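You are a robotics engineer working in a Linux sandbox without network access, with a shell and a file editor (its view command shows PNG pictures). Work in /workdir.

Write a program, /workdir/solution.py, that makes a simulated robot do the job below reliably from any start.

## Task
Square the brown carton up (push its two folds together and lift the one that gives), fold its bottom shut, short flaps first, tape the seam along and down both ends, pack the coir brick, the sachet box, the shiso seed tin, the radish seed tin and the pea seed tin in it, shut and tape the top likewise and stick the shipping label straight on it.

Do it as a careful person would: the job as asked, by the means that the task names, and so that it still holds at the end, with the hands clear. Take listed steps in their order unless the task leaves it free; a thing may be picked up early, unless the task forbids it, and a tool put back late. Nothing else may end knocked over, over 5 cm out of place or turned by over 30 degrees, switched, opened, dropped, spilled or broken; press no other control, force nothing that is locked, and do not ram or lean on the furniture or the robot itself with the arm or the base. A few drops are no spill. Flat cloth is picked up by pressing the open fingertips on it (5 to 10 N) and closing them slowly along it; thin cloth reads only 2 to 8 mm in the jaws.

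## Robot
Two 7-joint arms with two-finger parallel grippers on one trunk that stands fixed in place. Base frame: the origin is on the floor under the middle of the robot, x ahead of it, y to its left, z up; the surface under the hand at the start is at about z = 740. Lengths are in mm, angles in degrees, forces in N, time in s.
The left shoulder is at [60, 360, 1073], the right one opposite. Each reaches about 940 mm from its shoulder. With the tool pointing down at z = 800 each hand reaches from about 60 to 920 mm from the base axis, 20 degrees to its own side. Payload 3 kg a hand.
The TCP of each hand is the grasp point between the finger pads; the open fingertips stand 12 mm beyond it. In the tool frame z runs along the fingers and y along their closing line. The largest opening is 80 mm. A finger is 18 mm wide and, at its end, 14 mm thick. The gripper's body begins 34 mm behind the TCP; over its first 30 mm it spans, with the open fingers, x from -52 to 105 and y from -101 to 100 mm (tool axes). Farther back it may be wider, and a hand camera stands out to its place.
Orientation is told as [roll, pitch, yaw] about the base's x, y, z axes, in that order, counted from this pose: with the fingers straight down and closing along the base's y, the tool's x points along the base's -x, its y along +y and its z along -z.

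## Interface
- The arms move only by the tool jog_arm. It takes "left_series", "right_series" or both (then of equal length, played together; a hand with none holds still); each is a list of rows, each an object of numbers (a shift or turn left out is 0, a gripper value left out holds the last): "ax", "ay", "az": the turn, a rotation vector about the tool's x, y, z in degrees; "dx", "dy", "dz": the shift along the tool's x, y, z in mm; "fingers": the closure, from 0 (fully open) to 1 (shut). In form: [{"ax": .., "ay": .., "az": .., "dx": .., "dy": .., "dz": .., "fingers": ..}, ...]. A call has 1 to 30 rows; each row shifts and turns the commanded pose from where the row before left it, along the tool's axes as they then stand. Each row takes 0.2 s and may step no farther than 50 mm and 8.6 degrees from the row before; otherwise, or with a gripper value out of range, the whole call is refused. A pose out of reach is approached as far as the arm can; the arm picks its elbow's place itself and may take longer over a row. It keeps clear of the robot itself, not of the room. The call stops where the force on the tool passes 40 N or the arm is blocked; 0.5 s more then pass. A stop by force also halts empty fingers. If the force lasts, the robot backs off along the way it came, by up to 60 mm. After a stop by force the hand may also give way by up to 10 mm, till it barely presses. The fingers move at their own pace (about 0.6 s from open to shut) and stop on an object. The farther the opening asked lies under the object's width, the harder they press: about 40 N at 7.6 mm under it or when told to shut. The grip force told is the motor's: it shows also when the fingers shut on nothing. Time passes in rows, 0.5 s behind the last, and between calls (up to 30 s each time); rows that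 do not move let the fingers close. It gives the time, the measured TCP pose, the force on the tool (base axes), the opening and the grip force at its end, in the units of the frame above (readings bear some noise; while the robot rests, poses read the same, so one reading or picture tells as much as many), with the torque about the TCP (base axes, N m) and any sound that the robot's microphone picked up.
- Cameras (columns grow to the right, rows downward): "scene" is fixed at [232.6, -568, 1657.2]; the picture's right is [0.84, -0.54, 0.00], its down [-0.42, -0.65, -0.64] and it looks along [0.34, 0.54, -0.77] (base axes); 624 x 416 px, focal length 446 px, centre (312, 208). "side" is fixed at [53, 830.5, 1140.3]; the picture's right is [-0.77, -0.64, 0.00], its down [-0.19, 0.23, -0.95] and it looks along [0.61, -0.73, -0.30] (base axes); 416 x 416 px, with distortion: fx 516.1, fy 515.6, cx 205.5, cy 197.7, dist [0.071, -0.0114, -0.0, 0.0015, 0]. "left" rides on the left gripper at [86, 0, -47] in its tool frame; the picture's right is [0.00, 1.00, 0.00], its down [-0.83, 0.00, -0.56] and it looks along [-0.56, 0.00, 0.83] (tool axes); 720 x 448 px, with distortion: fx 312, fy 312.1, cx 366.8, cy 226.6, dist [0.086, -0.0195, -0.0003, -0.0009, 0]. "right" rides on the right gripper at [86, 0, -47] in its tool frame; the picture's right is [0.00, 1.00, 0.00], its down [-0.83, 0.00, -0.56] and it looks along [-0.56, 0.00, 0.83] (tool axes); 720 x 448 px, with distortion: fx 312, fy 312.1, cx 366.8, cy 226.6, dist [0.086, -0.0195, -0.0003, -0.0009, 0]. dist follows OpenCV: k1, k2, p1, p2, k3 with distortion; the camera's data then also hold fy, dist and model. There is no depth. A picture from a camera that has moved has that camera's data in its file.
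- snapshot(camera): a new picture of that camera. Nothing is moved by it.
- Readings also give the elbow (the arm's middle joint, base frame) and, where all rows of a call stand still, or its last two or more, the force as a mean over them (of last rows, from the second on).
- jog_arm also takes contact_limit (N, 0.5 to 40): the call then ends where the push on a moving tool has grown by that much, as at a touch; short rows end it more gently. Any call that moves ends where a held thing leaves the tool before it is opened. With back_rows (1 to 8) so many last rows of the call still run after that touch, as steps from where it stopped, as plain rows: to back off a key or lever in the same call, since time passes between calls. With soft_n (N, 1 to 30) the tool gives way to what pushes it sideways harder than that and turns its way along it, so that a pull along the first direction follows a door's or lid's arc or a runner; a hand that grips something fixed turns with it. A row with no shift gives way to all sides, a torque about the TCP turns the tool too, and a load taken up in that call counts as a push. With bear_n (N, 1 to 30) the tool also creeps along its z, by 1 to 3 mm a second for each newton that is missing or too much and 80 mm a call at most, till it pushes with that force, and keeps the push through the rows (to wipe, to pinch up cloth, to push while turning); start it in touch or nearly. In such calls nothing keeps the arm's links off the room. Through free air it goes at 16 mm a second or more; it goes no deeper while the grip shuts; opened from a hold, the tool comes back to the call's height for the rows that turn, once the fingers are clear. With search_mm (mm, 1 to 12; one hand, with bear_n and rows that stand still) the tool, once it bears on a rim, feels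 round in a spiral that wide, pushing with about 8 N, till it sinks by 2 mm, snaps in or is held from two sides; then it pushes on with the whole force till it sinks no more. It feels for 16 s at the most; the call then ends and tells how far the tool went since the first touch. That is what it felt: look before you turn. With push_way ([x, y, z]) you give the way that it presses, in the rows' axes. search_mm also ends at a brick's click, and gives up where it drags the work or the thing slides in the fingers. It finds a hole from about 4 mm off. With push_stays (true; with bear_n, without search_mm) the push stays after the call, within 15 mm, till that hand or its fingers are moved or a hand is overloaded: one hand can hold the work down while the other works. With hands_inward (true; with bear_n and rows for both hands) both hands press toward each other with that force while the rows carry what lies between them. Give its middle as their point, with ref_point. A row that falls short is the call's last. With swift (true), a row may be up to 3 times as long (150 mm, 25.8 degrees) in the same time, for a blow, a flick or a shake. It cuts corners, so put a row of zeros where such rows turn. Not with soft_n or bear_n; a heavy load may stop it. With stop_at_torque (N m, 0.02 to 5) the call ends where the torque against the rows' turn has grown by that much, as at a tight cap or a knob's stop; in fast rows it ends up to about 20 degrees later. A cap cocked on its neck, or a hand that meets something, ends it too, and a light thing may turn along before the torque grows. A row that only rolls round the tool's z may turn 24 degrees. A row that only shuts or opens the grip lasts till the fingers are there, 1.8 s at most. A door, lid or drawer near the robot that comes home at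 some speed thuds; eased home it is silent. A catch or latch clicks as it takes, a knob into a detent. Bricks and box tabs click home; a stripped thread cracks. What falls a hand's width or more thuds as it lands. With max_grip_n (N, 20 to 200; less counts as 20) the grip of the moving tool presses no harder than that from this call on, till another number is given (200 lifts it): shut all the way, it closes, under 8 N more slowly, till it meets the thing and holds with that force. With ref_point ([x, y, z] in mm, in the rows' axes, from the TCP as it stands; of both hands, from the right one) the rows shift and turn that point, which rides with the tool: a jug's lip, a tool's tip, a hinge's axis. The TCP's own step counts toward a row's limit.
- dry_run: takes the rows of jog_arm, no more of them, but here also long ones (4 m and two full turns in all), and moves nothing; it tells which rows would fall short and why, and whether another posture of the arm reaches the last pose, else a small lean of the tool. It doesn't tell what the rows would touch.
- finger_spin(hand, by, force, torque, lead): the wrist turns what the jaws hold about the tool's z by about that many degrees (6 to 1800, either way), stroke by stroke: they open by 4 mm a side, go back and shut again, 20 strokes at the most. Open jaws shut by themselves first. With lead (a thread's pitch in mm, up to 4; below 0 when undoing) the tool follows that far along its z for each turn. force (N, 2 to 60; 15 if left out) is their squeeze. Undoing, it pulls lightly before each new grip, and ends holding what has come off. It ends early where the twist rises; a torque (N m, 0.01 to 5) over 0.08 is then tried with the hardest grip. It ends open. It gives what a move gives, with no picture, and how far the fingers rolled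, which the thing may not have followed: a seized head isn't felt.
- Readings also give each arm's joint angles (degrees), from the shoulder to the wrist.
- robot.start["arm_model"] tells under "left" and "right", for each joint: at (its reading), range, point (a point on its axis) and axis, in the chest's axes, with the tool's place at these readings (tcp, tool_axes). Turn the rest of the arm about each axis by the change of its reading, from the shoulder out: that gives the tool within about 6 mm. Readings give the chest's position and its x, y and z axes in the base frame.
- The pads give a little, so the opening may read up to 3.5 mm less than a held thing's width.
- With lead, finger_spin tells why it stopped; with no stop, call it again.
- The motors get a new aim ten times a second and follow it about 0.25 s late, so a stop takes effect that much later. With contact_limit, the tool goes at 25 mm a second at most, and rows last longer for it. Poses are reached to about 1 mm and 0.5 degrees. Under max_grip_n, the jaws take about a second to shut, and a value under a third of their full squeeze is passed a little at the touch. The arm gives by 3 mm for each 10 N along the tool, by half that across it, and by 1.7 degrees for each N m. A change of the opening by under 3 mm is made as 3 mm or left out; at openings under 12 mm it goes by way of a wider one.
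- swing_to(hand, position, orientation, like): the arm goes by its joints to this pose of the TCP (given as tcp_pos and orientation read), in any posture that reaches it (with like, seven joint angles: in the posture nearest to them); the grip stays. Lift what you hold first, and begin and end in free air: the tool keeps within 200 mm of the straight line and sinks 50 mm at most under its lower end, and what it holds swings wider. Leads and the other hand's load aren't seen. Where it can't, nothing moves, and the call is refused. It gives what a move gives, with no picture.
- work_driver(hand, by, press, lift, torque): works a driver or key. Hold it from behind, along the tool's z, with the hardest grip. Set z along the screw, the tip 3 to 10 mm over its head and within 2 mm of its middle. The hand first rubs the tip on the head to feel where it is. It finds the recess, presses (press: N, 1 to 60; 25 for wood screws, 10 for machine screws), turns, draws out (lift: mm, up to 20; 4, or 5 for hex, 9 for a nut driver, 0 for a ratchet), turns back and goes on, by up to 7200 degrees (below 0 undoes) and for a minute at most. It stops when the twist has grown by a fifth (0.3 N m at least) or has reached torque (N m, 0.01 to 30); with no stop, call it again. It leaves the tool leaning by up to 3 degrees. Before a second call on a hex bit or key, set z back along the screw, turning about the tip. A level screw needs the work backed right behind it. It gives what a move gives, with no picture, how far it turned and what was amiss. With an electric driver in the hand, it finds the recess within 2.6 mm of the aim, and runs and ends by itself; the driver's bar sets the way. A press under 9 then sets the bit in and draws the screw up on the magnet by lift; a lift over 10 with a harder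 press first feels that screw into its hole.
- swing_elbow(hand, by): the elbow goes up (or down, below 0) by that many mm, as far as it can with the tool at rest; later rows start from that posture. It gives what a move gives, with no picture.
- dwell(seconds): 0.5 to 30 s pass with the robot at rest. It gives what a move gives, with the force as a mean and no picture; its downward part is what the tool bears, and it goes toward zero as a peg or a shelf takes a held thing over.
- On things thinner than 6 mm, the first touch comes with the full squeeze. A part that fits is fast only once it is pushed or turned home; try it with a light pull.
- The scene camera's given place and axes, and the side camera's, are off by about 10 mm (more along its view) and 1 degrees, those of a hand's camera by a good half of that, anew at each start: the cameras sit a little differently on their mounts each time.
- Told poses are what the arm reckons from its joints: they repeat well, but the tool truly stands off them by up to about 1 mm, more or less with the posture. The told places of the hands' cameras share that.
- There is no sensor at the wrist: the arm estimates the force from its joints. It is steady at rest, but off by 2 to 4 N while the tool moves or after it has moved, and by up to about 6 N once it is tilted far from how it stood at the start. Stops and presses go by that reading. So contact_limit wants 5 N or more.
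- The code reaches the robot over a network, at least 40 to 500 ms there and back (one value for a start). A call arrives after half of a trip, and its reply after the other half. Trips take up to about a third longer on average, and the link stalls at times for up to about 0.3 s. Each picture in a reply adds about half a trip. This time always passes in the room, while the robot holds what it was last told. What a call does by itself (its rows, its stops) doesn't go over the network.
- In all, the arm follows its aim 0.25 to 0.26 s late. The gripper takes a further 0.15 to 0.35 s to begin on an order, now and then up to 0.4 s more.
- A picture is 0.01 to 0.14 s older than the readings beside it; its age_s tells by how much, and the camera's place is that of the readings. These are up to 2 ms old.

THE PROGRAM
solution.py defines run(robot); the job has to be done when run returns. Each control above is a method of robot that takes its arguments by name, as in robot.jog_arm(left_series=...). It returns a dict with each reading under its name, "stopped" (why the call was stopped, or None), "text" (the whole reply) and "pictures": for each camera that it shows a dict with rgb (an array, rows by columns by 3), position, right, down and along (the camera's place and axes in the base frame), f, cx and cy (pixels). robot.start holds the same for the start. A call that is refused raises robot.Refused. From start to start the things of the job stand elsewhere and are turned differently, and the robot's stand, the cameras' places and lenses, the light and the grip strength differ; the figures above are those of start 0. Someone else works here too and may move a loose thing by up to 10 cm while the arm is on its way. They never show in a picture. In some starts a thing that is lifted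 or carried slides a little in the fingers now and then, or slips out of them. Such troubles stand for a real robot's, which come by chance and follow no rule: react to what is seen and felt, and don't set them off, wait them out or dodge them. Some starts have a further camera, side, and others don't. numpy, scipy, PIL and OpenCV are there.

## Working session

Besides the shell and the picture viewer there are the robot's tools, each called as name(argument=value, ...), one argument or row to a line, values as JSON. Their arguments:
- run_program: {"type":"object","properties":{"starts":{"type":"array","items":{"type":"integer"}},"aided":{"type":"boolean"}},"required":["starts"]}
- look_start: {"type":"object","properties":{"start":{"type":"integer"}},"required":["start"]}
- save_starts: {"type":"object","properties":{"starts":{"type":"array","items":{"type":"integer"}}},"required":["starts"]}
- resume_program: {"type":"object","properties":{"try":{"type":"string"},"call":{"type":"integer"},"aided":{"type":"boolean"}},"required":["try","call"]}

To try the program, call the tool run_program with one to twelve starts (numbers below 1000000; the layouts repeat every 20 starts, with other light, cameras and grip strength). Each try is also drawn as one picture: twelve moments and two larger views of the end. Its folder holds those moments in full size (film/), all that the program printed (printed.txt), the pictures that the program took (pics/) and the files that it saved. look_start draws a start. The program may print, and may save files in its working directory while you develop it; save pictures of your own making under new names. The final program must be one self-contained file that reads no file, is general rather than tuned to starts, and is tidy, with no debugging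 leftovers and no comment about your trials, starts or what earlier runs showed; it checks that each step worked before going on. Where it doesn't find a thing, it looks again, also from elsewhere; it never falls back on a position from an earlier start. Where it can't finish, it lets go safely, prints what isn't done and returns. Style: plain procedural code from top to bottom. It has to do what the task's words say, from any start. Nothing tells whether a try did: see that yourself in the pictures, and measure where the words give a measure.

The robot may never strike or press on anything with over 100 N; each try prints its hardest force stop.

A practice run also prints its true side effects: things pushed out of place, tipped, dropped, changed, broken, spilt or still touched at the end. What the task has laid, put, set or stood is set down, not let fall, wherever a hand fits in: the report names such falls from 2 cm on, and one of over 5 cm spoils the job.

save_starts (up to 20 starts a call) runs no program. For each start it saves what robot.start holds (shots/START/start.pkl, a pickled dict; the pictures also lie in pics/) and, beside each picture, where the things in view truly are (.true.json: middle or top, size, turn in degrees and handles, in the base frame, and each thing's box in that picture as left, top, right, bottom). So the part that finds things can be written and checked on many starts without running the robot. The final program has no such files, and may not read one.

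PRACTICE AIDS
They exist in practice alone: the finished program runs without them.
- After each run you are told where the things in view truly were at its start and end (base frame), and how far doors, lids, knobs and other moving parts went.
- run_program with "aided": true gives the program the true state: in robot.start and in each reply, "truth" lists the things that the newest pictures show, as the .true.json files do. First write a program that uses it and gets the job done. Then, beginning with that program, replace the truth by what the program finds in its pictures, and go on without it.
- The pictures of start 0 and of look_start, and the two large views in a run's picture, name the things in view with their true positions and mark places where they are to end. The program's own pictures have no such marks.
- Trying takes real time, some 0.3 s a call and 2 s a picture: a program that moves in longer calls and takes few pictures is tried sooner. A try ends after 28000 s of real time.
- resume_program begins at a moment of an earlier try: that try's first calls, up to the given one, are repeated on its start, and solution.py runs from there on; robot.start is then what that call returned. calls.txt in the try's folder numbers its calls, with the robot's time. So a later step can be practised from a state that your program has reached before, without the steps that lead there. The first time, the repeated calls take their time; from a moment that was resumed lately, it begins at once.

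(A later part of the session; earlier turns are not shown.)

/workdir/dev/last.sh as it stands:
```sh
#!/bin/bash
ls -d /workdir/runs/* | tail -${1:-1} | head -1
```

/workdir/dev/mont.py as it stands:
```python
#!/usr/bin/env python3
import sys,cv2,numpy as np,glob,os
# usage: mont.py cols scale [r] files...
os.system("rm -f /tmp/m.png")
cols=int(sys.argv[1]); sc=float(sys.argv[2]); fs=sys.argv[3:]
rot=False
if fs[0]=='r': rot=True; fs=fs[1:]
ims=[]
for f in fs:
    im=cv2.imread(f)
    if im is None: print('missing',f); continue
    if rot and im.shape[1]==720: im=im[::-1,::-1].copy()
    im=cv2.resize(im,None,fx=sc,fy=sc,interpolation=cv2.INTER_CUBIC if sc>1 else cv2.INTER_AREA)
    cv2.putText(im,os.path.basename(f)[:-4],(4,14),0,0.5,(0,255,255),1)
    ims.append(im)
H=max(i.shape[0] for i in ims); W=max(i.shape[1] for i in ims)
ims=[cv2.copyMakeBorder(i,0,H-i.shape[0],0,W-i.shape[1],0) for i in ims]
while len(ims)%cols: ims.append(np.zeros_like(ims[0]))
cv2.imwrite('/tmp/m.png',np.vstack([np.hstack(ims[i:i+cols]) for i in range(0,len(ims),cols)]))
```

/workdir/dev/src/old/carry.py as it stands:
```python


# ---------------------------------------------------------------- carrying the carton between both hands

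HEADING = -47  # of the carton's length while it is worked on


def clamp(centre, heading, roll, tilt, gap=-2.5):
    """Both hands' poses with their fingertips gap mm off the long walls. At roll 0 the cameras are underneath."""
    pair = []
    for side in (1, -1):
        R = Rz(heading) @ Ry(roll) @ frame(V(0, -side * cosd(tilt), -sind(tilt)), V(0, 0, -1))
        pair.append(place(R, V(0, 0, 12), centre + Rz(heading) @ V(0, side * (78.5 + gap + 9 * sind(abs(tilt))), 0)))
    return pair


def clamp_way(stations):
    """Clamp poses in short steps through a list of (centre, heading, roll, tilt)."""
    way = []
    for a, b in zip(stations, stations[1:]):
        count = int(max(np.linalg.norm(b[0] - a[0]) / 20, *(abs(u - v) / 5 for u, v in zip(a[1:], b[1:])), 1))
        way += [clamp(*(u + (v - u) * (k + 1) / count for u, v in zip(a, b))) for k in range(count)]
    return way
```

resume_program(
  try="082_start16",
  call=833,
  aided=true,
)

```text
start 16: the program ran to its end; ended at 1519 s after 89 calls; force stops 1, the hardest at 40 N; side effects: kit label is still touched; picture: runs/087_start16/film.png
truly, at the start (base frame, mm): brown carton middle [560.0, 105.0, 742.0], turned -90.0 degrees; coir brick middle [514.0, 429.0, 763.0], turned 44.0 degrees; brown carton inside top [515.0, 105.0, 818.0], turned -90.0 degrees; sachet box middle [606.0, 323.0, 761.0], turned 37.0 degrees; shiso seed tin middle [691.0, 368.0, 766.0], turned 33.0 degrees; radish seed tin middle [631.0, 438.0, 766.0], turned 43.0 degrees; pea seed tin middle [571.0, 507.0, 766.0], turned 53.0 degrees; shipping label middle [622.0, -400.0, 815.0], turned -90.0 degrees; brown carton back bottom flap middle [471.0, -45.0, 751.0], turned to 0.0 degrees (shut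 90.0, open 0.0); brown carton right bottom flap middle [475.0, -80.0, 744.0], turned to -0.0 degrees (shut 90.0, open 0.0); brown carton back wall middle [560.0, -45.0, 751.0], turned to 178.0 degrees (shut 90.0, open 0.0); brown carton right wall middle [560.0, -80.0, 744.0], turned to 2.0 degrees (shut 90.0, open 0.0); picking board middle [595.0, 406.0, 743.0], turned 41.0 degrees; brown carton back top flap middle [649.0, -45.0, 751.0], turned to 0.0 degrees (shut 90.0, open 0.0); brown carton right top flap middle [645.0, -80.0, 744.0], turned to -0.0 degrees (shut 90.0, open 0.0); brown carton front bottom flap middle [471.0, 105.0, 742.0], turned to 0.0 degrees (shut 90.0, open 0.0)
truly, at the end (base frame, mm): brown carton middle [552.0, -54.0, 792.0], turned -180.0 degrees; shipping label middle [560.0, -8.0, 845.0], turned -83.0 degrees; brown carton front top flap middle [551.0, -16.0, 843.0], turned to 90.3 degrees (shut 90.0, open 0.0); brown carton back top flap middle [548.0, 61.0, 843.0], turned to 90.2 degrees (shut 90.0, open 0.0); brown carton right top flap middle [476.0, 23.0, 838.0], turned to 91.4 degrees (shut 90.0, open 0.0); brown carton front bottom flap middle [551.0, -16.0, 742.0], turned to 90.0 degrees (shut 90.0, open 0.0); brown carton back wall middle [548.0, 100.0, 792.0], turned to 91.0 degrees (shut 90.0, open 0.0); brown carton right wall middle [438.0, 22.0, 792.0], turned to 89.0 degrees (shut 90.0, open 0.0); red tape gun middle [590.0, -234.0, 769.0], turned 1.0 degrees; label feeder middle [655.0, -400.0, 777.0], turned -90.0 degrees; carton leaflet middle [885.0, -190.0, 873.0], turned -90.0 degrees; picking board middle [595.0, 406.0, 743.0], turned 41.0 degrees; white t-shirt middle [926.0, 230.0, 782.0], its own corners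 (two of the hem, then the upper outer ends) [[803.0, 228.0, 744.0], [941.0, 250.0, 741.0], [834.0, 105.0, 742.0], [853.0, 292.0, 741.0]], the middle of its top edge [1055.0, 201.0, 744.0], 13% lying open
truly, parts that move: brown carton back bottom flap turns from 90 (shut) to 0 (open) degrees: 0 at the start, 0 to 90 on the way, 90 at the end; brown carton right bottom flap turns from 90 (shut) to 0 (open) degrees: -0 at the start, -0 to 89.7 on the way, 89.7 at the end; brown carton back wall turns from 90 (shut) to 0 (open) degrees: 178 at the start, 91 to 178 on the way, 91 at the end; brown carton right wall turns from 90 (shut) to 0 (open) degrees: 2 at the start, 2 to 89 on the way, 89 at the end; brown carton back top flap turns from 90 (shut) to 0 (open) degrees: 0 at the start, 0 to 90.3 on the way, 90.2 at the end; brown carton right top flap turns from 90 (shut) to 0 (open) degrees: -0 at the start, -0 to 91.7 on the way, 91.4 at the end; brown carton front bottom flap turns from 90 (shut) to 0 (open) degrees: 0 at the start, 0 to 90 on the way, 90 at the end; brown carton front top flap turns from 90 (shut) to 0 (open) degrees: 90.3 at the start, 90.3 to 90.3 on the way, 90.3 at the end
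```

```bash
cd $(/workdir/dev/last.sh); grep -v "swung" log.txt | sed "s/'size': \[76.0, 100.0, 0.0\], //" | cut -c1-200 | tail -40; python3 /workdir/dev/mont.py 4 0.55 $(ls r[89]*.png | head -3) $(ls l[89]*.png | tail -5)
```

```text
caged #847 t=1422 c=[476.0, -45.0, 792.0] yaw 127.0 tilt 90 [89.0] baT=90 frT=90 leT=90 riT=92 | FL[ 4.6  3.2 -0.6] FR[-2.3 -2.6  0.5]
turned #850 t=1428 c=[550.0, -53.0, 792.0] yaw -180.0 tilt 90 [89.0] baT=90 frT=90 leT=90 riT=91 | FL[ 0.2  3.3 -1.5] FR[-0.3 -4.4  0.4]
open #853 t=1430 c=[550.0, -53.0, 792.0] yaw -180.0 tilt 90 [89.0] baT=90 frT=90 leT=90 riT=91 | FL[-1.3 -1.3 -0.8] FR[ 0.  -0.3  0.5]
MARK round 854 t=1433
carton [550.  24.   0.] 0.0
ready right direct 2/q1
   best 24/tb
   plan 16 1 42
 qL [-82.  70. 101. 128. -54.  72. -45.] qR [-74.  29.  45. 122.  51.  71.   6.]
at 869 {'centre': [622.0, -400.0, 815.0], 'yaw': -90.0, 'tilt': 0, 'foot_top_z': [814.0, 816.0]} w 42.1 FR [0.5 1.5 1. ] FL [ 0.   0.2 -0.3] p [ 589.5 -430.5  820.8]
lifted 873 {'centre': [623.0, -400.0, 823.0], 'yaw': -90.0, 'tilt': 0, 'foot_top_z': [815.0, 831.0]} w 42.1 FR [-0.2  1.9  1.3] FL [-0.3 -0.2  0.1] p [ 586.9 -430.4  847.1]
pinched 878 {'centre': [634.0, -396.0, 830.0], 'yaw': -88.0, 'tilt': 17, 'foot_top_z': [815.0, 846.0]} w 0.3 FR [-0.1  2.   2.3] FL [-0.4 -0.1  0.3] p [ 586.9 -430.6  847. ]
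up 883 {'centre': [624.0, -397.0, 930.0], 'yaw': -83.0, 'tilt': 44, 'foot_top_z': [894.0, 966.0]} w 0.3 FR [-0.2  2.4  3.3] FL [0.1 0.9 0.4] p [ 586.1 -430.4  968. ]
MARK up 883 t=1465
ready right direct 15/q5
 qL [-82.  70. 101. 128. -54.  72. -45.] qR [-77. -23. 101. 144. 136.  73. -32.]
over 889 {'centre': [569.0, -7.0, 961.0], 'yaw': -84.0, 'tilt': 34, 'foot_top_z': [932.0, 990.0]} w 0.3 FR [-0.5  2.   2.6] FL [-0.9  0.2 -0.7] p [525.5 -40.1 991.3]
laid 894 {'centre': [560.0, -6.0, 858.0], 'yaw': -88.0, 'tilt': 15, 'foot_top_z': [845.0, 871.0]} w 0.3 FR [-0.4  1.9  2.1] FL [-0.7  0.2 -0.1] p [510.8 -40.  871.8]
ready left direct 29/q2
pinned 902 {'centre': [560.0, -4.0, 858.0], 'yaw': -82.0, 'tilt': 20, 'foot_top_z': [844.0, 871.0]} w 0.3 FR [0.9 1.5 1. ] FL [-3.7 -0.5 12.9] p [510.9 -40.3 871.8]
open 906 {'centre': [559.0, -4.0, 858.0], 'yaw': -83.0, 'tilt': 19, 'foot_top_z': [844.0, 872.0]} w 13.5 FR [-0.4  1.7  2.3] FL [-2.8 -0.9 12.5] p [510.6 -39.9 872.1]
back 910 {'centre': [559.0, -7.0, 849.0], 'yaw': -83.0, 'tilt': 9, 'foot_top_z': [844.0, 853.0]} w 13.5 FR [0.1 2.1 2.1] FL [-2.4 -0.7 12.4] p [493.5 -80.3 880.7]
off 915 {'centre': [559.0, -7.0, 847.0], 'yaw': -83.0, 'tilt': 6, 'foot_top_z': [844.0, 850.0]} w 13.5 FR [0.4 3.1 3. ] FL [ 0.  -1.6 11.5] p [ 492.6 -224.  1028.2]
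[-0.1  0.5  0.4]
   #918 t=1517 ['stops so far: 1, the hardest at 40 N', 'stopped in row 16 (left hand): the force on the tool passed its limit at 40 N (the readings are from after the stop); the commanded pose is now
    ~~~~~~~~~~~^^^^^^^^^^^^^^^^
  File "solution.py", line 793, in press_label
    go('left', *[dab(label, along, across, up) for along in (38, 13, -13, -38) for up in (9, -3, -3, -3, 9)], mm=13); trace(force('left'))
    ~~^^^^^^^^^^^^^^^^^^^^^^^^^^^^^^^^^^^^^^^^^^^^^^^^^^^^^^^^^^^^^^^^^^^^^^^^^^^^^^^^^^^^^^^^^^^^^^^^^^^^^^^^^^^^^^
  File "solution.py", line 157, in go
    return move({hand: poses}, **options)
  File "solution.py", line 150, in move
    raise Trouble(reply['stopped'] or 'a hand fell short of its aim')
<run_path>.Trouble: stopped in row 16 (left hand): the force on the tool passed its limit at 40 N (the readings are from after the stop); the commanded pose is now the measured one

TROUBLE stopped in row 16 (left hand): the force on the tool passed its limit at 40 N (the readings are from after the stop); the commanded pose is now the measured one
 qL [-23.  62.  70. 106. -66.  65. -16.] qR [-70. -26.  64. 157. 110.  92. -30.]
 #918 t=1517 c=[550.0, -54.0, 792.0] yaw -180.0 tilt 90 [89.0] baT=90 frB=90 frT=90 riT=91 | FL[-0.8  0.2  2.5] FR[-0.1  2.4  3. ]
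left [564.   -8.8 858.1] [0.0, -0.2, -89.5]
right [ 492.8 -224.9 1028.6] [80.2, 19.6, -27.0]
```

View /tmp/m.png

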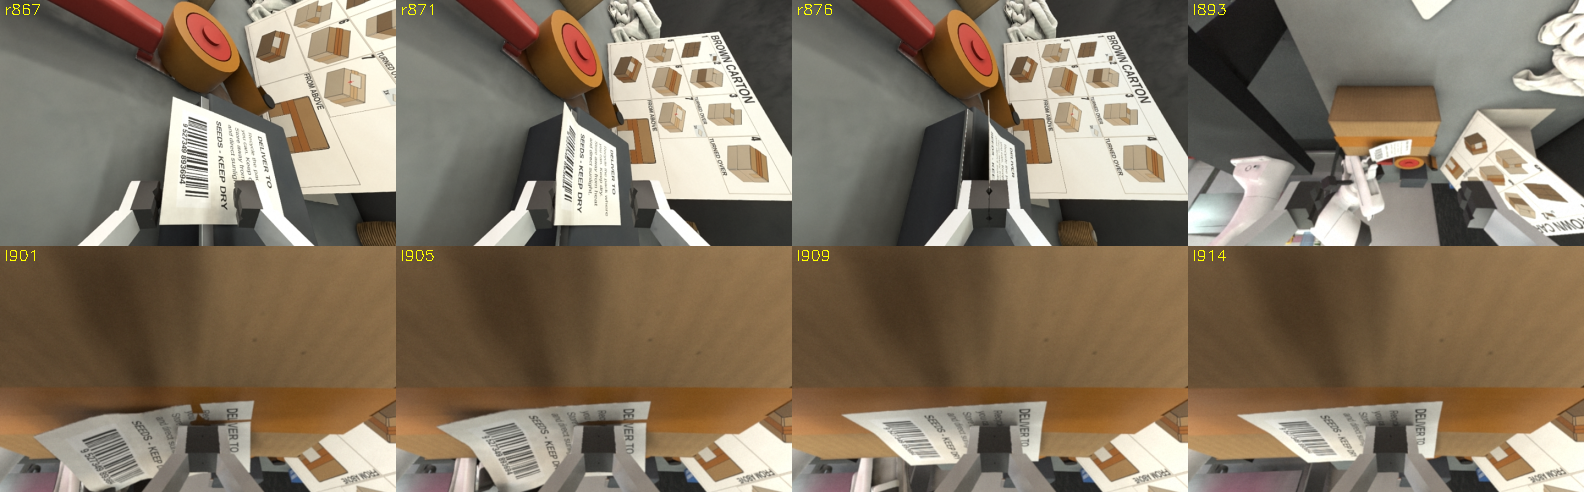

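```bash
cd /workdir/dev/src; wc -l *.py; cat core.py arm.py
```

```text
   41 aid.py
  173 arm.py
   81 carry.py
  180 core.py
   62 dbg.py
   11 end.py
   55 flaps.py
   51 label.py
   37 pack.py
   38 square.py
   18 t10.py
    7 t9.py
  117 tape.py
  871 total
"""Makes up a flat carton, tapes its bottom, packs five goods in it, tapes its top and labels it."""
import cv2
import numpy as np
from scipy.optimize import least_squares
from scipy.spatial.transform import Rotation as Rot

TABLE = 740.0
SHELF_HEIGHT = 1378.0  # of the lamp under the shelf that overhangs the back of the table
HANDS = ('left', 'right')
SIDE = {'left': 1, 'right': -1}
DOWN = np.diag([-1.0, 1.0, -1.0])  # tool axes with the fingers straight down

S = {}  # the robot, its latest reply, the commanded poses and what has been found


class Trouble(Exception):
    """A step did not work out."""


# ---------------------------------------------------------------- geometry

def V(*a):
    return np.array(a, float)


def unit(v):
    return np.array(v, float) / np.linalg.norm(v)


def sind(a):
    return np.sin(np.radians(a))


def cosd(a):
    return np.cos(np.radians(a))


def Rx(a):
    return Rot.from_euler('x', a, degrees=True).as_matrix()


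def Ry(a):
    return Rot.from_euler('y', a, degrees=True).as_matrix()


def Rz(a):
    return Rot.from_euler('z', a, degrees=True).as_matrix()


def nearest(angle, to, period):
    """The same angle, give or take whole periods, as near as can be to another."""
    return angle - period * np.round((angle - to) / period)


def frame(z, x):
    """Axes with this z and with their x as near as can be to that one."""
    z = unit(z)
    x = unit(x - z * np.dot(x, z))
    return np.column_stack([x, np.cross(z, x), z])


def place(R, on_tool, at):
    """The pose with tool axes R that puts a point of the tool at a place."""
    return at - R @ on_tool, R


def within(base, pose):
    """A pose given in the axes of another one, told in the base frame."""
    return base[0] + base[1] @ pose[0], base[1] @ pose[1]


def flat(at, heading):
    return np.array(at, float), Rz(heading)


def shifted(pose, by):
    return pose[0] + by, pose[1]


def turn_between(a, b):
    return Rot.from_matrix(a[1].T @ b[1]).as_rotvec()


def between(a, b, t):
    return a[0] + (b[0] - a[0]) * t, a[1] @ Rot.from_rotvec(turn_between(a, b) * t).as_matrix()


def fractions(a, b, mm, deg):
    """Even steps from pose a to pose b, none longer than mm or deg."""
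    n = max(np.linalg.norm(b[0] - a[0]) / mm, np.degrees(np.linalg.norm(turn_between(a, b))) / deg, 1)
    return np.arange(1, np.ceil(n) + 1) / np.ceil(n)


# ---------------------------------------------------------------- moving

def act(control, **arguments):
    S['reply'] = getattr(S['robot'], control)(**arguments)
    S['heard'] += S['reply']['text'] + '\n'
    return S['reply']


def pose_of(hand):
    turn = Rot.from_euler('xyz', S['reply'][hand + '_orientation'], degrees=True)
    return np.array(S['reply'][hand + '_tcp_pos'], float), turn.as_matrix() @ DOWN


def force(hand):
    return np.array(S['reply'][hand + '_force'], float)


def width(hand):
    return S['reply'][hand + '_gripper_width']


def joints(hand):
    return np.array(S['reply'][hand + '_joint angles'], float)


def take_poses_as_read():
    for hand in HANDS:
        S[hand] = pose_of(hand)


def row(a, b):
    shift, turn = a[1].T @ (b[0] - a[0]), np.degrees(turn_between(a, b))
    return dict(zip(('dx', 'dy', 'dz', 'ax', 'ay', 'az'), map(float, [*shift, *turn])))


def move(ways, mm=40, deg=8, opening=None, **options):
    """Takes each hand in ways through its list of poses, all in step. Tells whether a touch ended the move."""
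    poses = {hand: [S[hand]] for hand in ways}
    for aims in zip(*ways.values()):
        legs = {hand: (poses[hand][-1], aim) for hand, aim in zip(ways, aims)}
        steps = max((fractions(*leg, mm, deg) for leg in legs.values()), key=len)
        for hand, leg in legs.items():
            poses[hand] += [between(*leg, t) for t in steps]
    rows = {hand: [row(a, b) for a, b in zip(way, way[1:])] for hand, way in poses.items()}
    if opening is not None:
        for hand in rows:
            rows[hand][0]['fingers'] = 1 - opening / 80
    count = min(map(len, rows.values()))
    batch = int(np.ceil(count / np.ceil(count / 30)))
    for i in range(0, count, batch):
        reply = act('jog_arm', **{hand + '_series': rows[hand][i:i + batch] for hand in rows}, **options)
        if reply['stopped'] or 'out of reach' in reply['text']:
            for hand in ways:
                S[hand] = pose_of(hand)
            if reply['stopped'] and 'contact_limit' in options:
                return True
            raise Trouble(reply['stopped'] or 'a hand fell short of its aim')
    for hand, way in poses.items():
        S[hand] = way[-1]
    return False


def go(hand, *poses, **options):
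    return move({hand: poses}, **options)


def both(pairs, **options):
    """Takes the two hands through a list of (left, right) poses."""
    return move(dict(zip(HANDS, zip(*pairs))), **options)


def nudge(hand, by, **options):
    return go(hand, shifted(S[hand], by), **options)


def set_opening(hands, opening):
    act('jog_arm', **{hand + '_series': [{'fingers': 1 - opening / 80}] for hand in hands})


def settle():
    act('jog_arm', left_series=[{}] * 3, right_series=[{}] * 3)


def begin(robot):
    S.update(robot=robot, reply=robot.start, heard='', model=ARM_MODEL(robot), chest=V(*robot.start['chest position']),
             load={hand: [] for hand in HANDS})
    take_poses_as_read()


# ---------------------------------------------------------------- postures

def chain(hand, q):
    """TCP places, tool axes, joint points and joint axes of an arm, for many sets of joint angles at once."""
    model, chest = S['model'][hand], S['chest']
    turn, offset = np.tile(np.eye(3), (len(q), 1, 1)), np.zeros((len(q), 3))
    points, axes = [], []
    for i in range(7):
        point, axis = model['point'][i] + chest, unit(model['axis'][i])
        points.append(turn @ point + offset)
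        axes.append(turn @ axis)
        turn = turn @ Rot.from_rotvec(np.radians(q[:, i:i + 1] - model['at'][i]) * axis).as_matrix()
        offset = points[-1] - turn @ point
    return turn @ (model['tcp'] + chest) + offset, turn @ np.transpose(model['tool_axes']), np.stack(points, 1), np.stack(axes, 1)


def solve(hand, pose, q, rounds, bounded=False):
    """Moves the joint angles to a pose by least steps, as the arm does. Gives them and what each set misses by."""
    low, high = np.transpose(S['model'][hand]['range'])
    for _ in range(rounds):
        p, R, points, axes = chain(hand, q)
        miss = np.hstack([(pose[0] - p) / 300, Rot.from_matrix(pose[1] @ R.transpose(0, 2, 1)).as_rotvec()])
        J = np.concatenate([np.cross(axes, (p[:, None] - points) / 300), axes], 2)
        step = J @ np.linalg.solve(J.transpose(0, 2, 1) @ J + 1e-3 * np.eye(6), miss[..., None])
        q = q + np.degrees(np.clip(step[..., 0], -0.4, 0.4))
        if bounded:
            q = np.clip(q, low, high)
    return q, np.linalg.norm(miss, axis=1) * 300


def limbs(hand, q):
    """Centres of balls, about 60 mm in radius, that cover the arm (eight), the gripper and what it holds."""
    p, R, points, _ = chain(hand, q)
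    shoulder, elbow, wrist = points[:, 1], points[:, 3], points[:, 4]
    upper = [shoulder + (elbow - shoulder) * t for t in (0.5, 1)]
    fore = [elbow + (wrist - elbow) * t for t in (0.25, 0.5, 0.75, 1)]
    gripper = [V(0, 0, -240), V(0, 0, -150), V(0, 55, -70), V(0, -55, -70), V(60, 0, -65), V(0, 0, -35)]
    tool = [p + R @ at for at in gripper + S['load'][hand]]
    return np.stack(upper + fore + tool, 1)


def leeway(hand, q):
    """Degrees to each joint's limit, then half the mm to the mast, the other arm's column, the table and the shelf."""
    low, high = np.transpose(S['model'][hand]['range'])
    x, y, z = limbs(hand, q).transpose(2, 0, 1)
    mast = np.hypot(x + 150, y) - 110
    column = np.sqrt((x - 60) ** 2 + (y + SIDE[hand] * 360) ** 2 + np.maximum(z - 1100, 0) ** 2) - 170
    table = np.minimum(z[:, :6].min(1) - 110, z[:, 6:8].min(1) - 85) - TABLE
    shelf = np.hypot(np.maximum(S['shelf'] - x, 0), np.maximum(SHELF_HEIGHT - z, 0)) - 62
    return np.column_stack([np.minimum(q - low, high - q), np.column_stack([mast.min(1), column.min(1), table, shelf.min(1)]) / 2])


def postures(hand, poses, q=None):
    """Follows a list of poses from many postures. Gives the joint angles along the way and each posture's least leeway."""
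    if q is None:
        low, high = np.transpose(S['model'][hand]['range'])
        q = low + (high - low) * np.random.default_rng(0).uniform(0.1, 0.9, (200, 7))
        q, _ = solve(hand, poses[0], q, 30, bounded=True)
    way, least = [], np.full((len(q), 12), 999.0)
    for pose in [poses[0]] + [between(a, b, t) for a, b in zip(poses, poses[1:]) for t in fractions(a, b, 50, 10)]:
        before = q
        q, miss = solve(hand, pose, q, 4)
        way.append(q)
        least = np.minimum(least, np.column_stack([leeway(hand, q), np.where(miss < 3, 60 - abs(q - before).max(1), -99)]))
    return np.stack(way, 1), least


def room(hand, q):
    """Half the mm that each posture keeps from the carton, the leaflet, the low things and the other arm."""
    other = HANDS[hand == 'left']
    balls = limbs(hand, q)
    x, y, z = balls.transpose(2, 0, 1)
    carton = np.hypot(np.maximum(np.hypot(x - S['centre'][0], y - S['centre'][1]) - 140, 0), np.maximum(z - 995, 0))
    leaflet = np.hypot(np.maximum(S['shelf'] + 150 - x, 0), np.maximum(z - 1005, 0))
    apart = np.linalg.norm(balls[:, :, None] - limbs(other, joints(other)[None])[0], axis=3).min((1, 2))
    return np.minimum.reduce([carton.min(1) - 50, leaflet.min(1) - 50, z.min(1) - 880, apart - 130]) / 2


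def swing_leeway(hand, start, ends):
    """The least leeway on the way by the joints between one posture and each of many."""
    stages = [start + (ends - start) * t for t in np.linspace(0, 1, 17)[1:-1]]
    return np.min([np.minimum(room(hand, q), leeway(hand, q)[:, 7:].min(1)) for q in stages], 0)


def swing(hand, q):
    """Takes an arm to a posture along the straight way of its joints, in short swings. Tells whether it got there."""
    start = joints(hand)
    count = int(np.ceil(abs(q - start).max() / 45))
    for step in np.linspace(start, q, count + 1)[1:]:
        p, R = (part[0] for part in chain(hand, step[None])[:2])
        turn = Rot.from_matrix(R @ DOWN).as_euler('xyz', degrees=True)
        try:
            stopped = act('swing_to', hand=hand, position=p.tolist(), orientation=turn.tolist(), like=step.tolist())['stopped']
        except S['robot'].Refused as e:
            trace('   refused', step.round(), p.round(), str(e)[:100])
            continue
        trace('   swung', step.round(), '->', joints(hand).round(), p.round())
        S[hand] = pose_of(hand)
        if stopped:
            raise Trouble(stopped)
        if abs(joints(hand) - step).max() > 60:
            break
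    return abs(joints(hand) - q).max() < 25


def swings_to(hand, q, seed):
    """The postures to pass on the way to posture q, in one swing or two, and the least leeway on that way."""
    now = joints(hand)
    single = swing_leeway(hand, now, q[None])[0]
    if single > 12 and not seed:
        return [q], single
    low, high = np.transpose(S['model'][hand]['range'])
    detours = np.random.default_rng(seed).normal(0, 22, (400, 7))
    halts = np.clip((now + q) / 2 + detours, low + 15, high - 15)
    least = np.minimum(swing_leeway(hand, now, halts), swing_leeway(hand, q, halts))
    best = np.argmax(np.minimum(least, 15) - 0.05 * np.linalg.norm(detours, axis=1))
    return ([halts[best], q], least[best]) if seed or least[best] > single + 3 else ([q], single)


def aside(hand, pose):
    """The same pose, high up and on the hand's own side of the carton, where it may turn freely."""
    x, y, z = pose[0]
    return V(x, S['centre'][1] + SIDE[hand] * max(SIDE[hand] * (y - S['centre'][1]), 250), max(z, 1030)), pose[1]


def withdraw(*hands):
    ways = {hand: [aside(hand, S[hand])] for hand in hands if np.linalg.norm(aside(hand, S[hand])[0] - S[hand][0]) > 30}
    if ways:
        move(ways)


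def prepare(hand, poses):
    """Brings a hand to the side of the first of these poses, in a posture from which it can follow them all."""
    poses = [aside(hand, poses[0])] + poses + [aside(hand, poses[-1])]
    for attempt in range(4):
        now = joints(hand)
        direct = postures(hand, [S[hand]] + poses, now[None])[1]
        trace('ready', hand, 'direct %.0f/%s' % (direct.min(), LIMITS[direct.argmin()]))
        direct = direct.min()
        if direct > 12:
            break
        way, least = postures(hand, poses)
        trace('   best %.0f/%s' % (least.min(1).max(), LIMITS[least[least.min(1).argmax()].argmin()]))
        first, along = way[:, 0], least.min(1)
        merit = np.minimum(along, 20) - 0.012 * abs(first - now).sum(1)
        plans = []
        for i in np.argsort(-merit):
            if along[i] > direct + 2 and len(plans) < 5 and all(abs(first[i] - plan[1][-1]).max() > 25 for plan in plans):
                halts, free = swings_to(hand, first[i], attempt)
                plans.append((min(merit[i], free + 5) - len(halts), halts, free))
        if not plans:
            break
        merit, halts, free = max(plans, key=lambda plan: plan[0])
        trace('   plan', round(merit), len(halts), round(free))
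        if free > -10 and all(swing(hand, q) for q in halts):
            break
    go(hand, poses[0])


def ready(hand, poses):
    """Brings a hand through free air to the first of these poses, so that it can follow them all."""
    withdraw(hand)
    prepare(hand, poses)
    go(hand, poses[0])


def ready_both(pairs):
    withdraw(*HANDS)
    for hand, poses in zip(HANDS, zip(*pairs)):
        prepare(hand, list(poses))
    both(pairs[:1])
```

```bash
cd /workdir/dev/src; cat square.py carry.py flaps.py
```

```text
# ---------------------------------------------------------------- squaring the carton

def on_folds(sheet, long_slope, short_slope, hinge_y, hinge_z, squeeze):
    """Both hands' poses with a finger's side on each fold, the two lower walls sloping up from the crease between them."""
    angle = long_slope + short_slope
    gap = 3 * sind(angle / 2) - 1 - squeeze
    overlap = np.interp(angle, [45, 90], [7, 16])
    left = V(0, hinge_y + 220 * cosd(long_slope) + gap, hinge_z + 220 * sind(long_slope))
    right = V(0, hinge_y - 150 * cosd(short_slope) - gap, hinge_z + 150 * sind(short_slope))
    leans = min(np.interp(angle, [20, 70], [0, 12]), 41 - short_slope), max(-3, long_slope - 41)
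    return [within(sheet, place(Rx(lean) @ Rz(-90 * side) @ DOWN, V(-9, 0, 12 - overlap), fold))
            for lean, side, fold in zip(leans, (1, -1), (left, right))]


def opened_by(sheet, angle):
    long_slope = np.interp(angle, [2, 12, 25, 45, 135], [2, 11, 20, 30, 85])
    return on_folds(sheet, long_slope, angle - long_slope, np.interp(angle, [20, 60], [-110, 15]), np.interp(angle, [12, 25], [8, 16]),
                    np.interp(angle, [6, 12, 20, 30, 45], [11, 7, 4, 3, 2]))


def square_up():
    """Pushes the two folds together, lifts them and opens the carton past square, so that it stays a tube."""
    sheet = find_sheet()
    opening = [opened_by(sheet, angle) for angle in [3, 4.5, 6, 8, 10, 12, 14.5, 17, 20, 23, 26] + list(range(30, 131, 5))]
    easing = [(opening[-1][0], on_folds(sheet, 82, 48 - 40 * t, 15, 16 - 5 * t, 2)[1]) for t in np.linspace(0, 1, 9)[1:]]
    ready_both([on_folds(sheet, 0.5, 0.5, -110, 200, -8), on_folds(sheet, 0.5, 0.5, -110, 8, -8)] + opening[::5] + easing[::4])
    both([on_folds(sheet, 0.5, 0.5, -110, 60, -8)], opening=48)
    both([on_folds(sheet, 0.5, 0.5, -110, 8, -8)], mm=15)
    both([on_folds(sheet, 0.5, 0.5, -110, 8, 11)], mm=3); fl('pushed')
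    both(opening, mm=8); watch('opened')
    act('dwell', seconds=3)
    both(easing, mm=8); watch('eased')
    aside = sheet[1] @ V(0, 1, 0)
    both([(shifted(S['left'], 45 * aside), shifted(S['right'], -25 * aside))], mm=5); watch('let go')
    both([(shifted(S['left'], 60 * aside + V(0, 0, 60)), shifted(S['right'], -100 * aside + V(0, 0, 230)))]); watch('free')
    S['centre'] = within(sheet, flat(V(0, -40, -TABLE), 0))[0]


# ---------------------------------------------------------------- moving the carton between both hands

HALF_LENGTH, HALF_WIDTH = 113.75, 78.5  # outside
BOTTOM_UP, UPRIGHT = 918.75, 847.0  # the height of the face that is on top


def clamp(centre, heading, roll, tilt, half):
    """Both hands' poses with their fingertips half mm to either side of a place. At roll 0 the cameras are underneath."""
    pair = []
    for side in (1, -1):
        R = Rz(heading) @ Ry(roll) @ frame(V(0, -side * cosd(tilt), -sind(tilt)), V(0, 0, -1))
        pair.append(place(R, V(0, 0, 12), centre + Rz(heading) @ V(0, side * (half + 9 * abs(sind(tilt))), 0)))
    return pair


def clamp_way(stations, tilt, half):
    """Clamp poses in short steps through a list of (centre, heading, roll)."""
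    way = []
    for a, b in zip(stations, stations[1:]):
        count = int(max(np.linalg.norm(b[0] - a[0]) / 20, abs(b[1] - a[1]) / 5, abs(b[2] - a[2]) / 5, 1))
        way += [clamp(*(u + (v - u) * (k + 1) / count for u, v in zip(a, b)), tilt, half) for k in range(count)]
    return way


def carry(stations, tilt=0):
    """Takes the carton between the fingertips of both hands and carries it through a list of (grip centre, heading, roll)."""
    first, last = stations[0], stations[-1]
    half = HALF_WIDTH - 2.5
    way = clamp_way(stations, tilt, half)
    before = [clamp(first[0] + V(0, 0, 120), *first[1:], tilt, half + 90), clamp(*first, tilt, half + 30)]
    after = [clamp(*last, tilt, half + 20), clamp(last[0] + V(0, 0, 70), *last[1:], tilt, half + 40), clamp(V(*last[0][:2], 1000), *last[1:], tilt, half + 90)]
    ready_both(before + way[::3] + after)
    both(before[1:], opening=64)
    both([clamp(*first, tilt, half)], mm=4)
    settle(); watch('clamped')
    both(way[:-1], mm=20, deg=5); watch('carried')
    both(way[-1:], mm=3); watch('down')
    both(after[:1], mm=5); watch('open')
    both(after[1:])


def stand_bottom_up():
    """Tips the tube, whose bottom faces the robot, on to its top flaps at the work spot."""
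    centre, heading = find_tube()
    grip, end = V(*centre[:2], 900), S['spot'] + V(46.5, 0, 0)
    carry([(grip, heading, 90), (grip + V(0, 0, 60), heading, 90), (end + V(-15, 0, 955), 0, 135),
           (end + V(0, 0, 900), 0, 180), (end + V(0, 0, 875), 0, 180), (end + V(0, 0, 865), 0, 180)])
    S['centre'], S['heading'], S['top'] = S['spot'], 0, BOTTOM_UP


def turn_over():
    """Turns the carton from its top flaps on to an end, and from there on to its taped bottom."""
    centre, heading = find_carton()
    heading = nearest(heading, 0, 180)
    grip, spot = centre + Rz(heading) @ V(-46, 0, 892), S['spot']
    carry([(grip, heading, 0), (grip + V(0, 0, 70), heading, 10), (spot + V(-15, 0, 980), 0, 45), (spot + V(10, 0, 945), 0, 80),
           (spot + V(15, 0, 912), 0, 90), (spot + V(15, 0, 900), 0, 90)]); mark('on end')
    carry([(spot + V(-46, 0, 900), 0, 90), (spot + V(-40, 0, 935), 0, 100), (spot + V(0, 5, 935), 0, 135), (spot + V(35, 15, 880), 0, 165),
           (spot + V(46, 15, 850), 0, 176), (spot + V(46, 15, 837), 0, 180), (spot + V(46, 15, 825), 0, 180)], -12)
    S['centre'], S['heading'], S['top'] = spot + V(0, 15, 0), 0, UPRIGHT


def swivel(by, aside):
    """Slides the carton round between the sides of both hands' fingers, by its long walls or by its ends."""
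    centre, heading = find_carton()
    facing = nearest(heading, -by / 2, 90)
    half = HALF_WIDTH if abs(nearest(facing - heading, 0, 180)) < 45 else HALF_LENGTH
    height, end = V(0, 0, S['top'] - 28), S['spot'] + V(0, aside, 0)
    first, last = (centre + height, facing, 0), (end + height, facing + by + nearest(S['heading'] - heading, 0, 180), 0)
    way = clamp_way([first, last], 78, half - 2)
    before = [clamp(first[0] + V(0, 0, 110), *first[1:], 70, half + 40), clamp(*first, 78, half + 15)]
    after = [clamp(*last, 78, half + 15), clamp(last[0] + V(0, 0, 110), *last[1:], 70, half + 40)]
    ready_both(before + way[::3] + after)
    both(before[1:], opening=80 if half == HALF_WIDTH else 56, mm=20)
    both([clamp(*first, 78, half - 2)], mm=4); watch('caged')
    both(way, mm=15, deg=5); watch('turned')
    both(after[:1], mm=5); watch('open')
    both(after[1:])
    S['centre'], S['heading'] = end, S['heading'] + by


# ---------------------------------------------------------------- flaps

def on_flaps(box, short, angle, reach, lean, face=1, off=(0, 0), alike=False):
    """Both hands' poses with a fingertip on each long or short flap, reach mm from its hinge, or off that outward and upward.

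    The angle is 0 for a flap that stands straight up and 90 for a shut one. The fingers are on the flaps' outer faces, or
    with face -1 on their inner ones. The hands lean outward. Their cameras face outward too, or alike: both toward the robot."""
    pair, up = [], V(0, 0, 1)
    for side in (1, -1):
        out = side * (V(1, 0, 0) if short else V(0, 1, 0))
        hinge = (112 * out + (S['top'] - 5.75) * up if short else 77 * out + (S['top'] - 1.75) * up) + off[0] * out + off[1] * up
        R = frame(-out * sind(lean) - up * cosd(lean), out)
        along, normal = up * cosd(angle) - out * sind(angle), face * (out * cosd(angle) + up * sind(angle))
        if face == 1 and angle < -lean:
            at, R = place(R, V(-10.75, 0, reach - 63), hinge + 75 * along)
        else:
            at, R = place(R, V(0, 0, 12), hinge + reach * along + (1.75 + 9 * abs(R[:, 0] @ normal)) * normal)
        pair.append(within(box, (at, R @ Rz(180) if alike and side == 1 else R)))
    return pair


def work_flaps(before, stroke, after):
    ready_both(before + stroke[::3] + after)
    both(before[1:], opening=0, mm=15)
    both(stroke, mm=8); watch('pushed')
    act('dwell', seconds=3)
    both(after, mm=15); watch('left')


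def splay_flaps(short, to):
    """Bends two flaps outward from inside. They spring back by two fifths of the way."""
    box = flat(*find_carton(0))
    work_flaps([on_flaps(box, short, 0, reach, 12, -1, (-8, 0), short) for reach in (105, 60)],
               [on_flaps(box, short, angle, 60, np.interp(angle, [-40, 0], [0, 12]), -1, (0, 0), short) for angle in np.arange(0, to - 1, -7.5)],
               [on_flaps(box, short, to * share, 60, 0, -1, (0, 0), short) for share in (0.85, 0.7, 0.5)] + [on_flaps(box, short, -60, 60, 0, -1, (10, 80), short)])


def raise_flaps(short, start, to):
    """Bends two splayed flaps up and inward."""
    box = flat(*find_carton(0))
    stroke = [on_flaps(box, short, angle, np.interp(angle, [-75, -30, 30, 90], [50, 60, 60, 42]), np.interp(angle, [-50, 60], [0, 0 if short else 30]), 1, (0, 0), short)
              for angle in np.arange(to, start, -7.5)[::-1]]
    work_flaps([on_flaps(box, short, start, 50, 0, 1, off, short) for off in ((20, 120), (14, 0))], stroke,
               [on_flaps(box, short, to * share, 55, 0 if short else 25, 1, (0, 0), short) for share in (0.75, 0.4)]
               + [on_flaps(box, short, to * 0.3, 60, 0 if short else 20, 1, (25, 90), short)])


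def fold_short_flaps(start):
    """Folds the short flaps far into the carton, so that they spring back no farther than level."""
    box = flat(*find_carton(0))
    stroke = [on_flaps(box, True, angle, np.interp(angle, [30, 90, 150], [60, 44, 35]), 14) for angle in np.arange(155, start - 1, -7.75)[::-1]]
    work_flaps([on_flaps(box, True, start, 60, 14, 1, off) for off in ((12, 50), (12, 0))], stroke,
               stroke[-2:-12:-3] + [on_flaps(box, True, 70, 50, 14, 1, (10, 90))])
```

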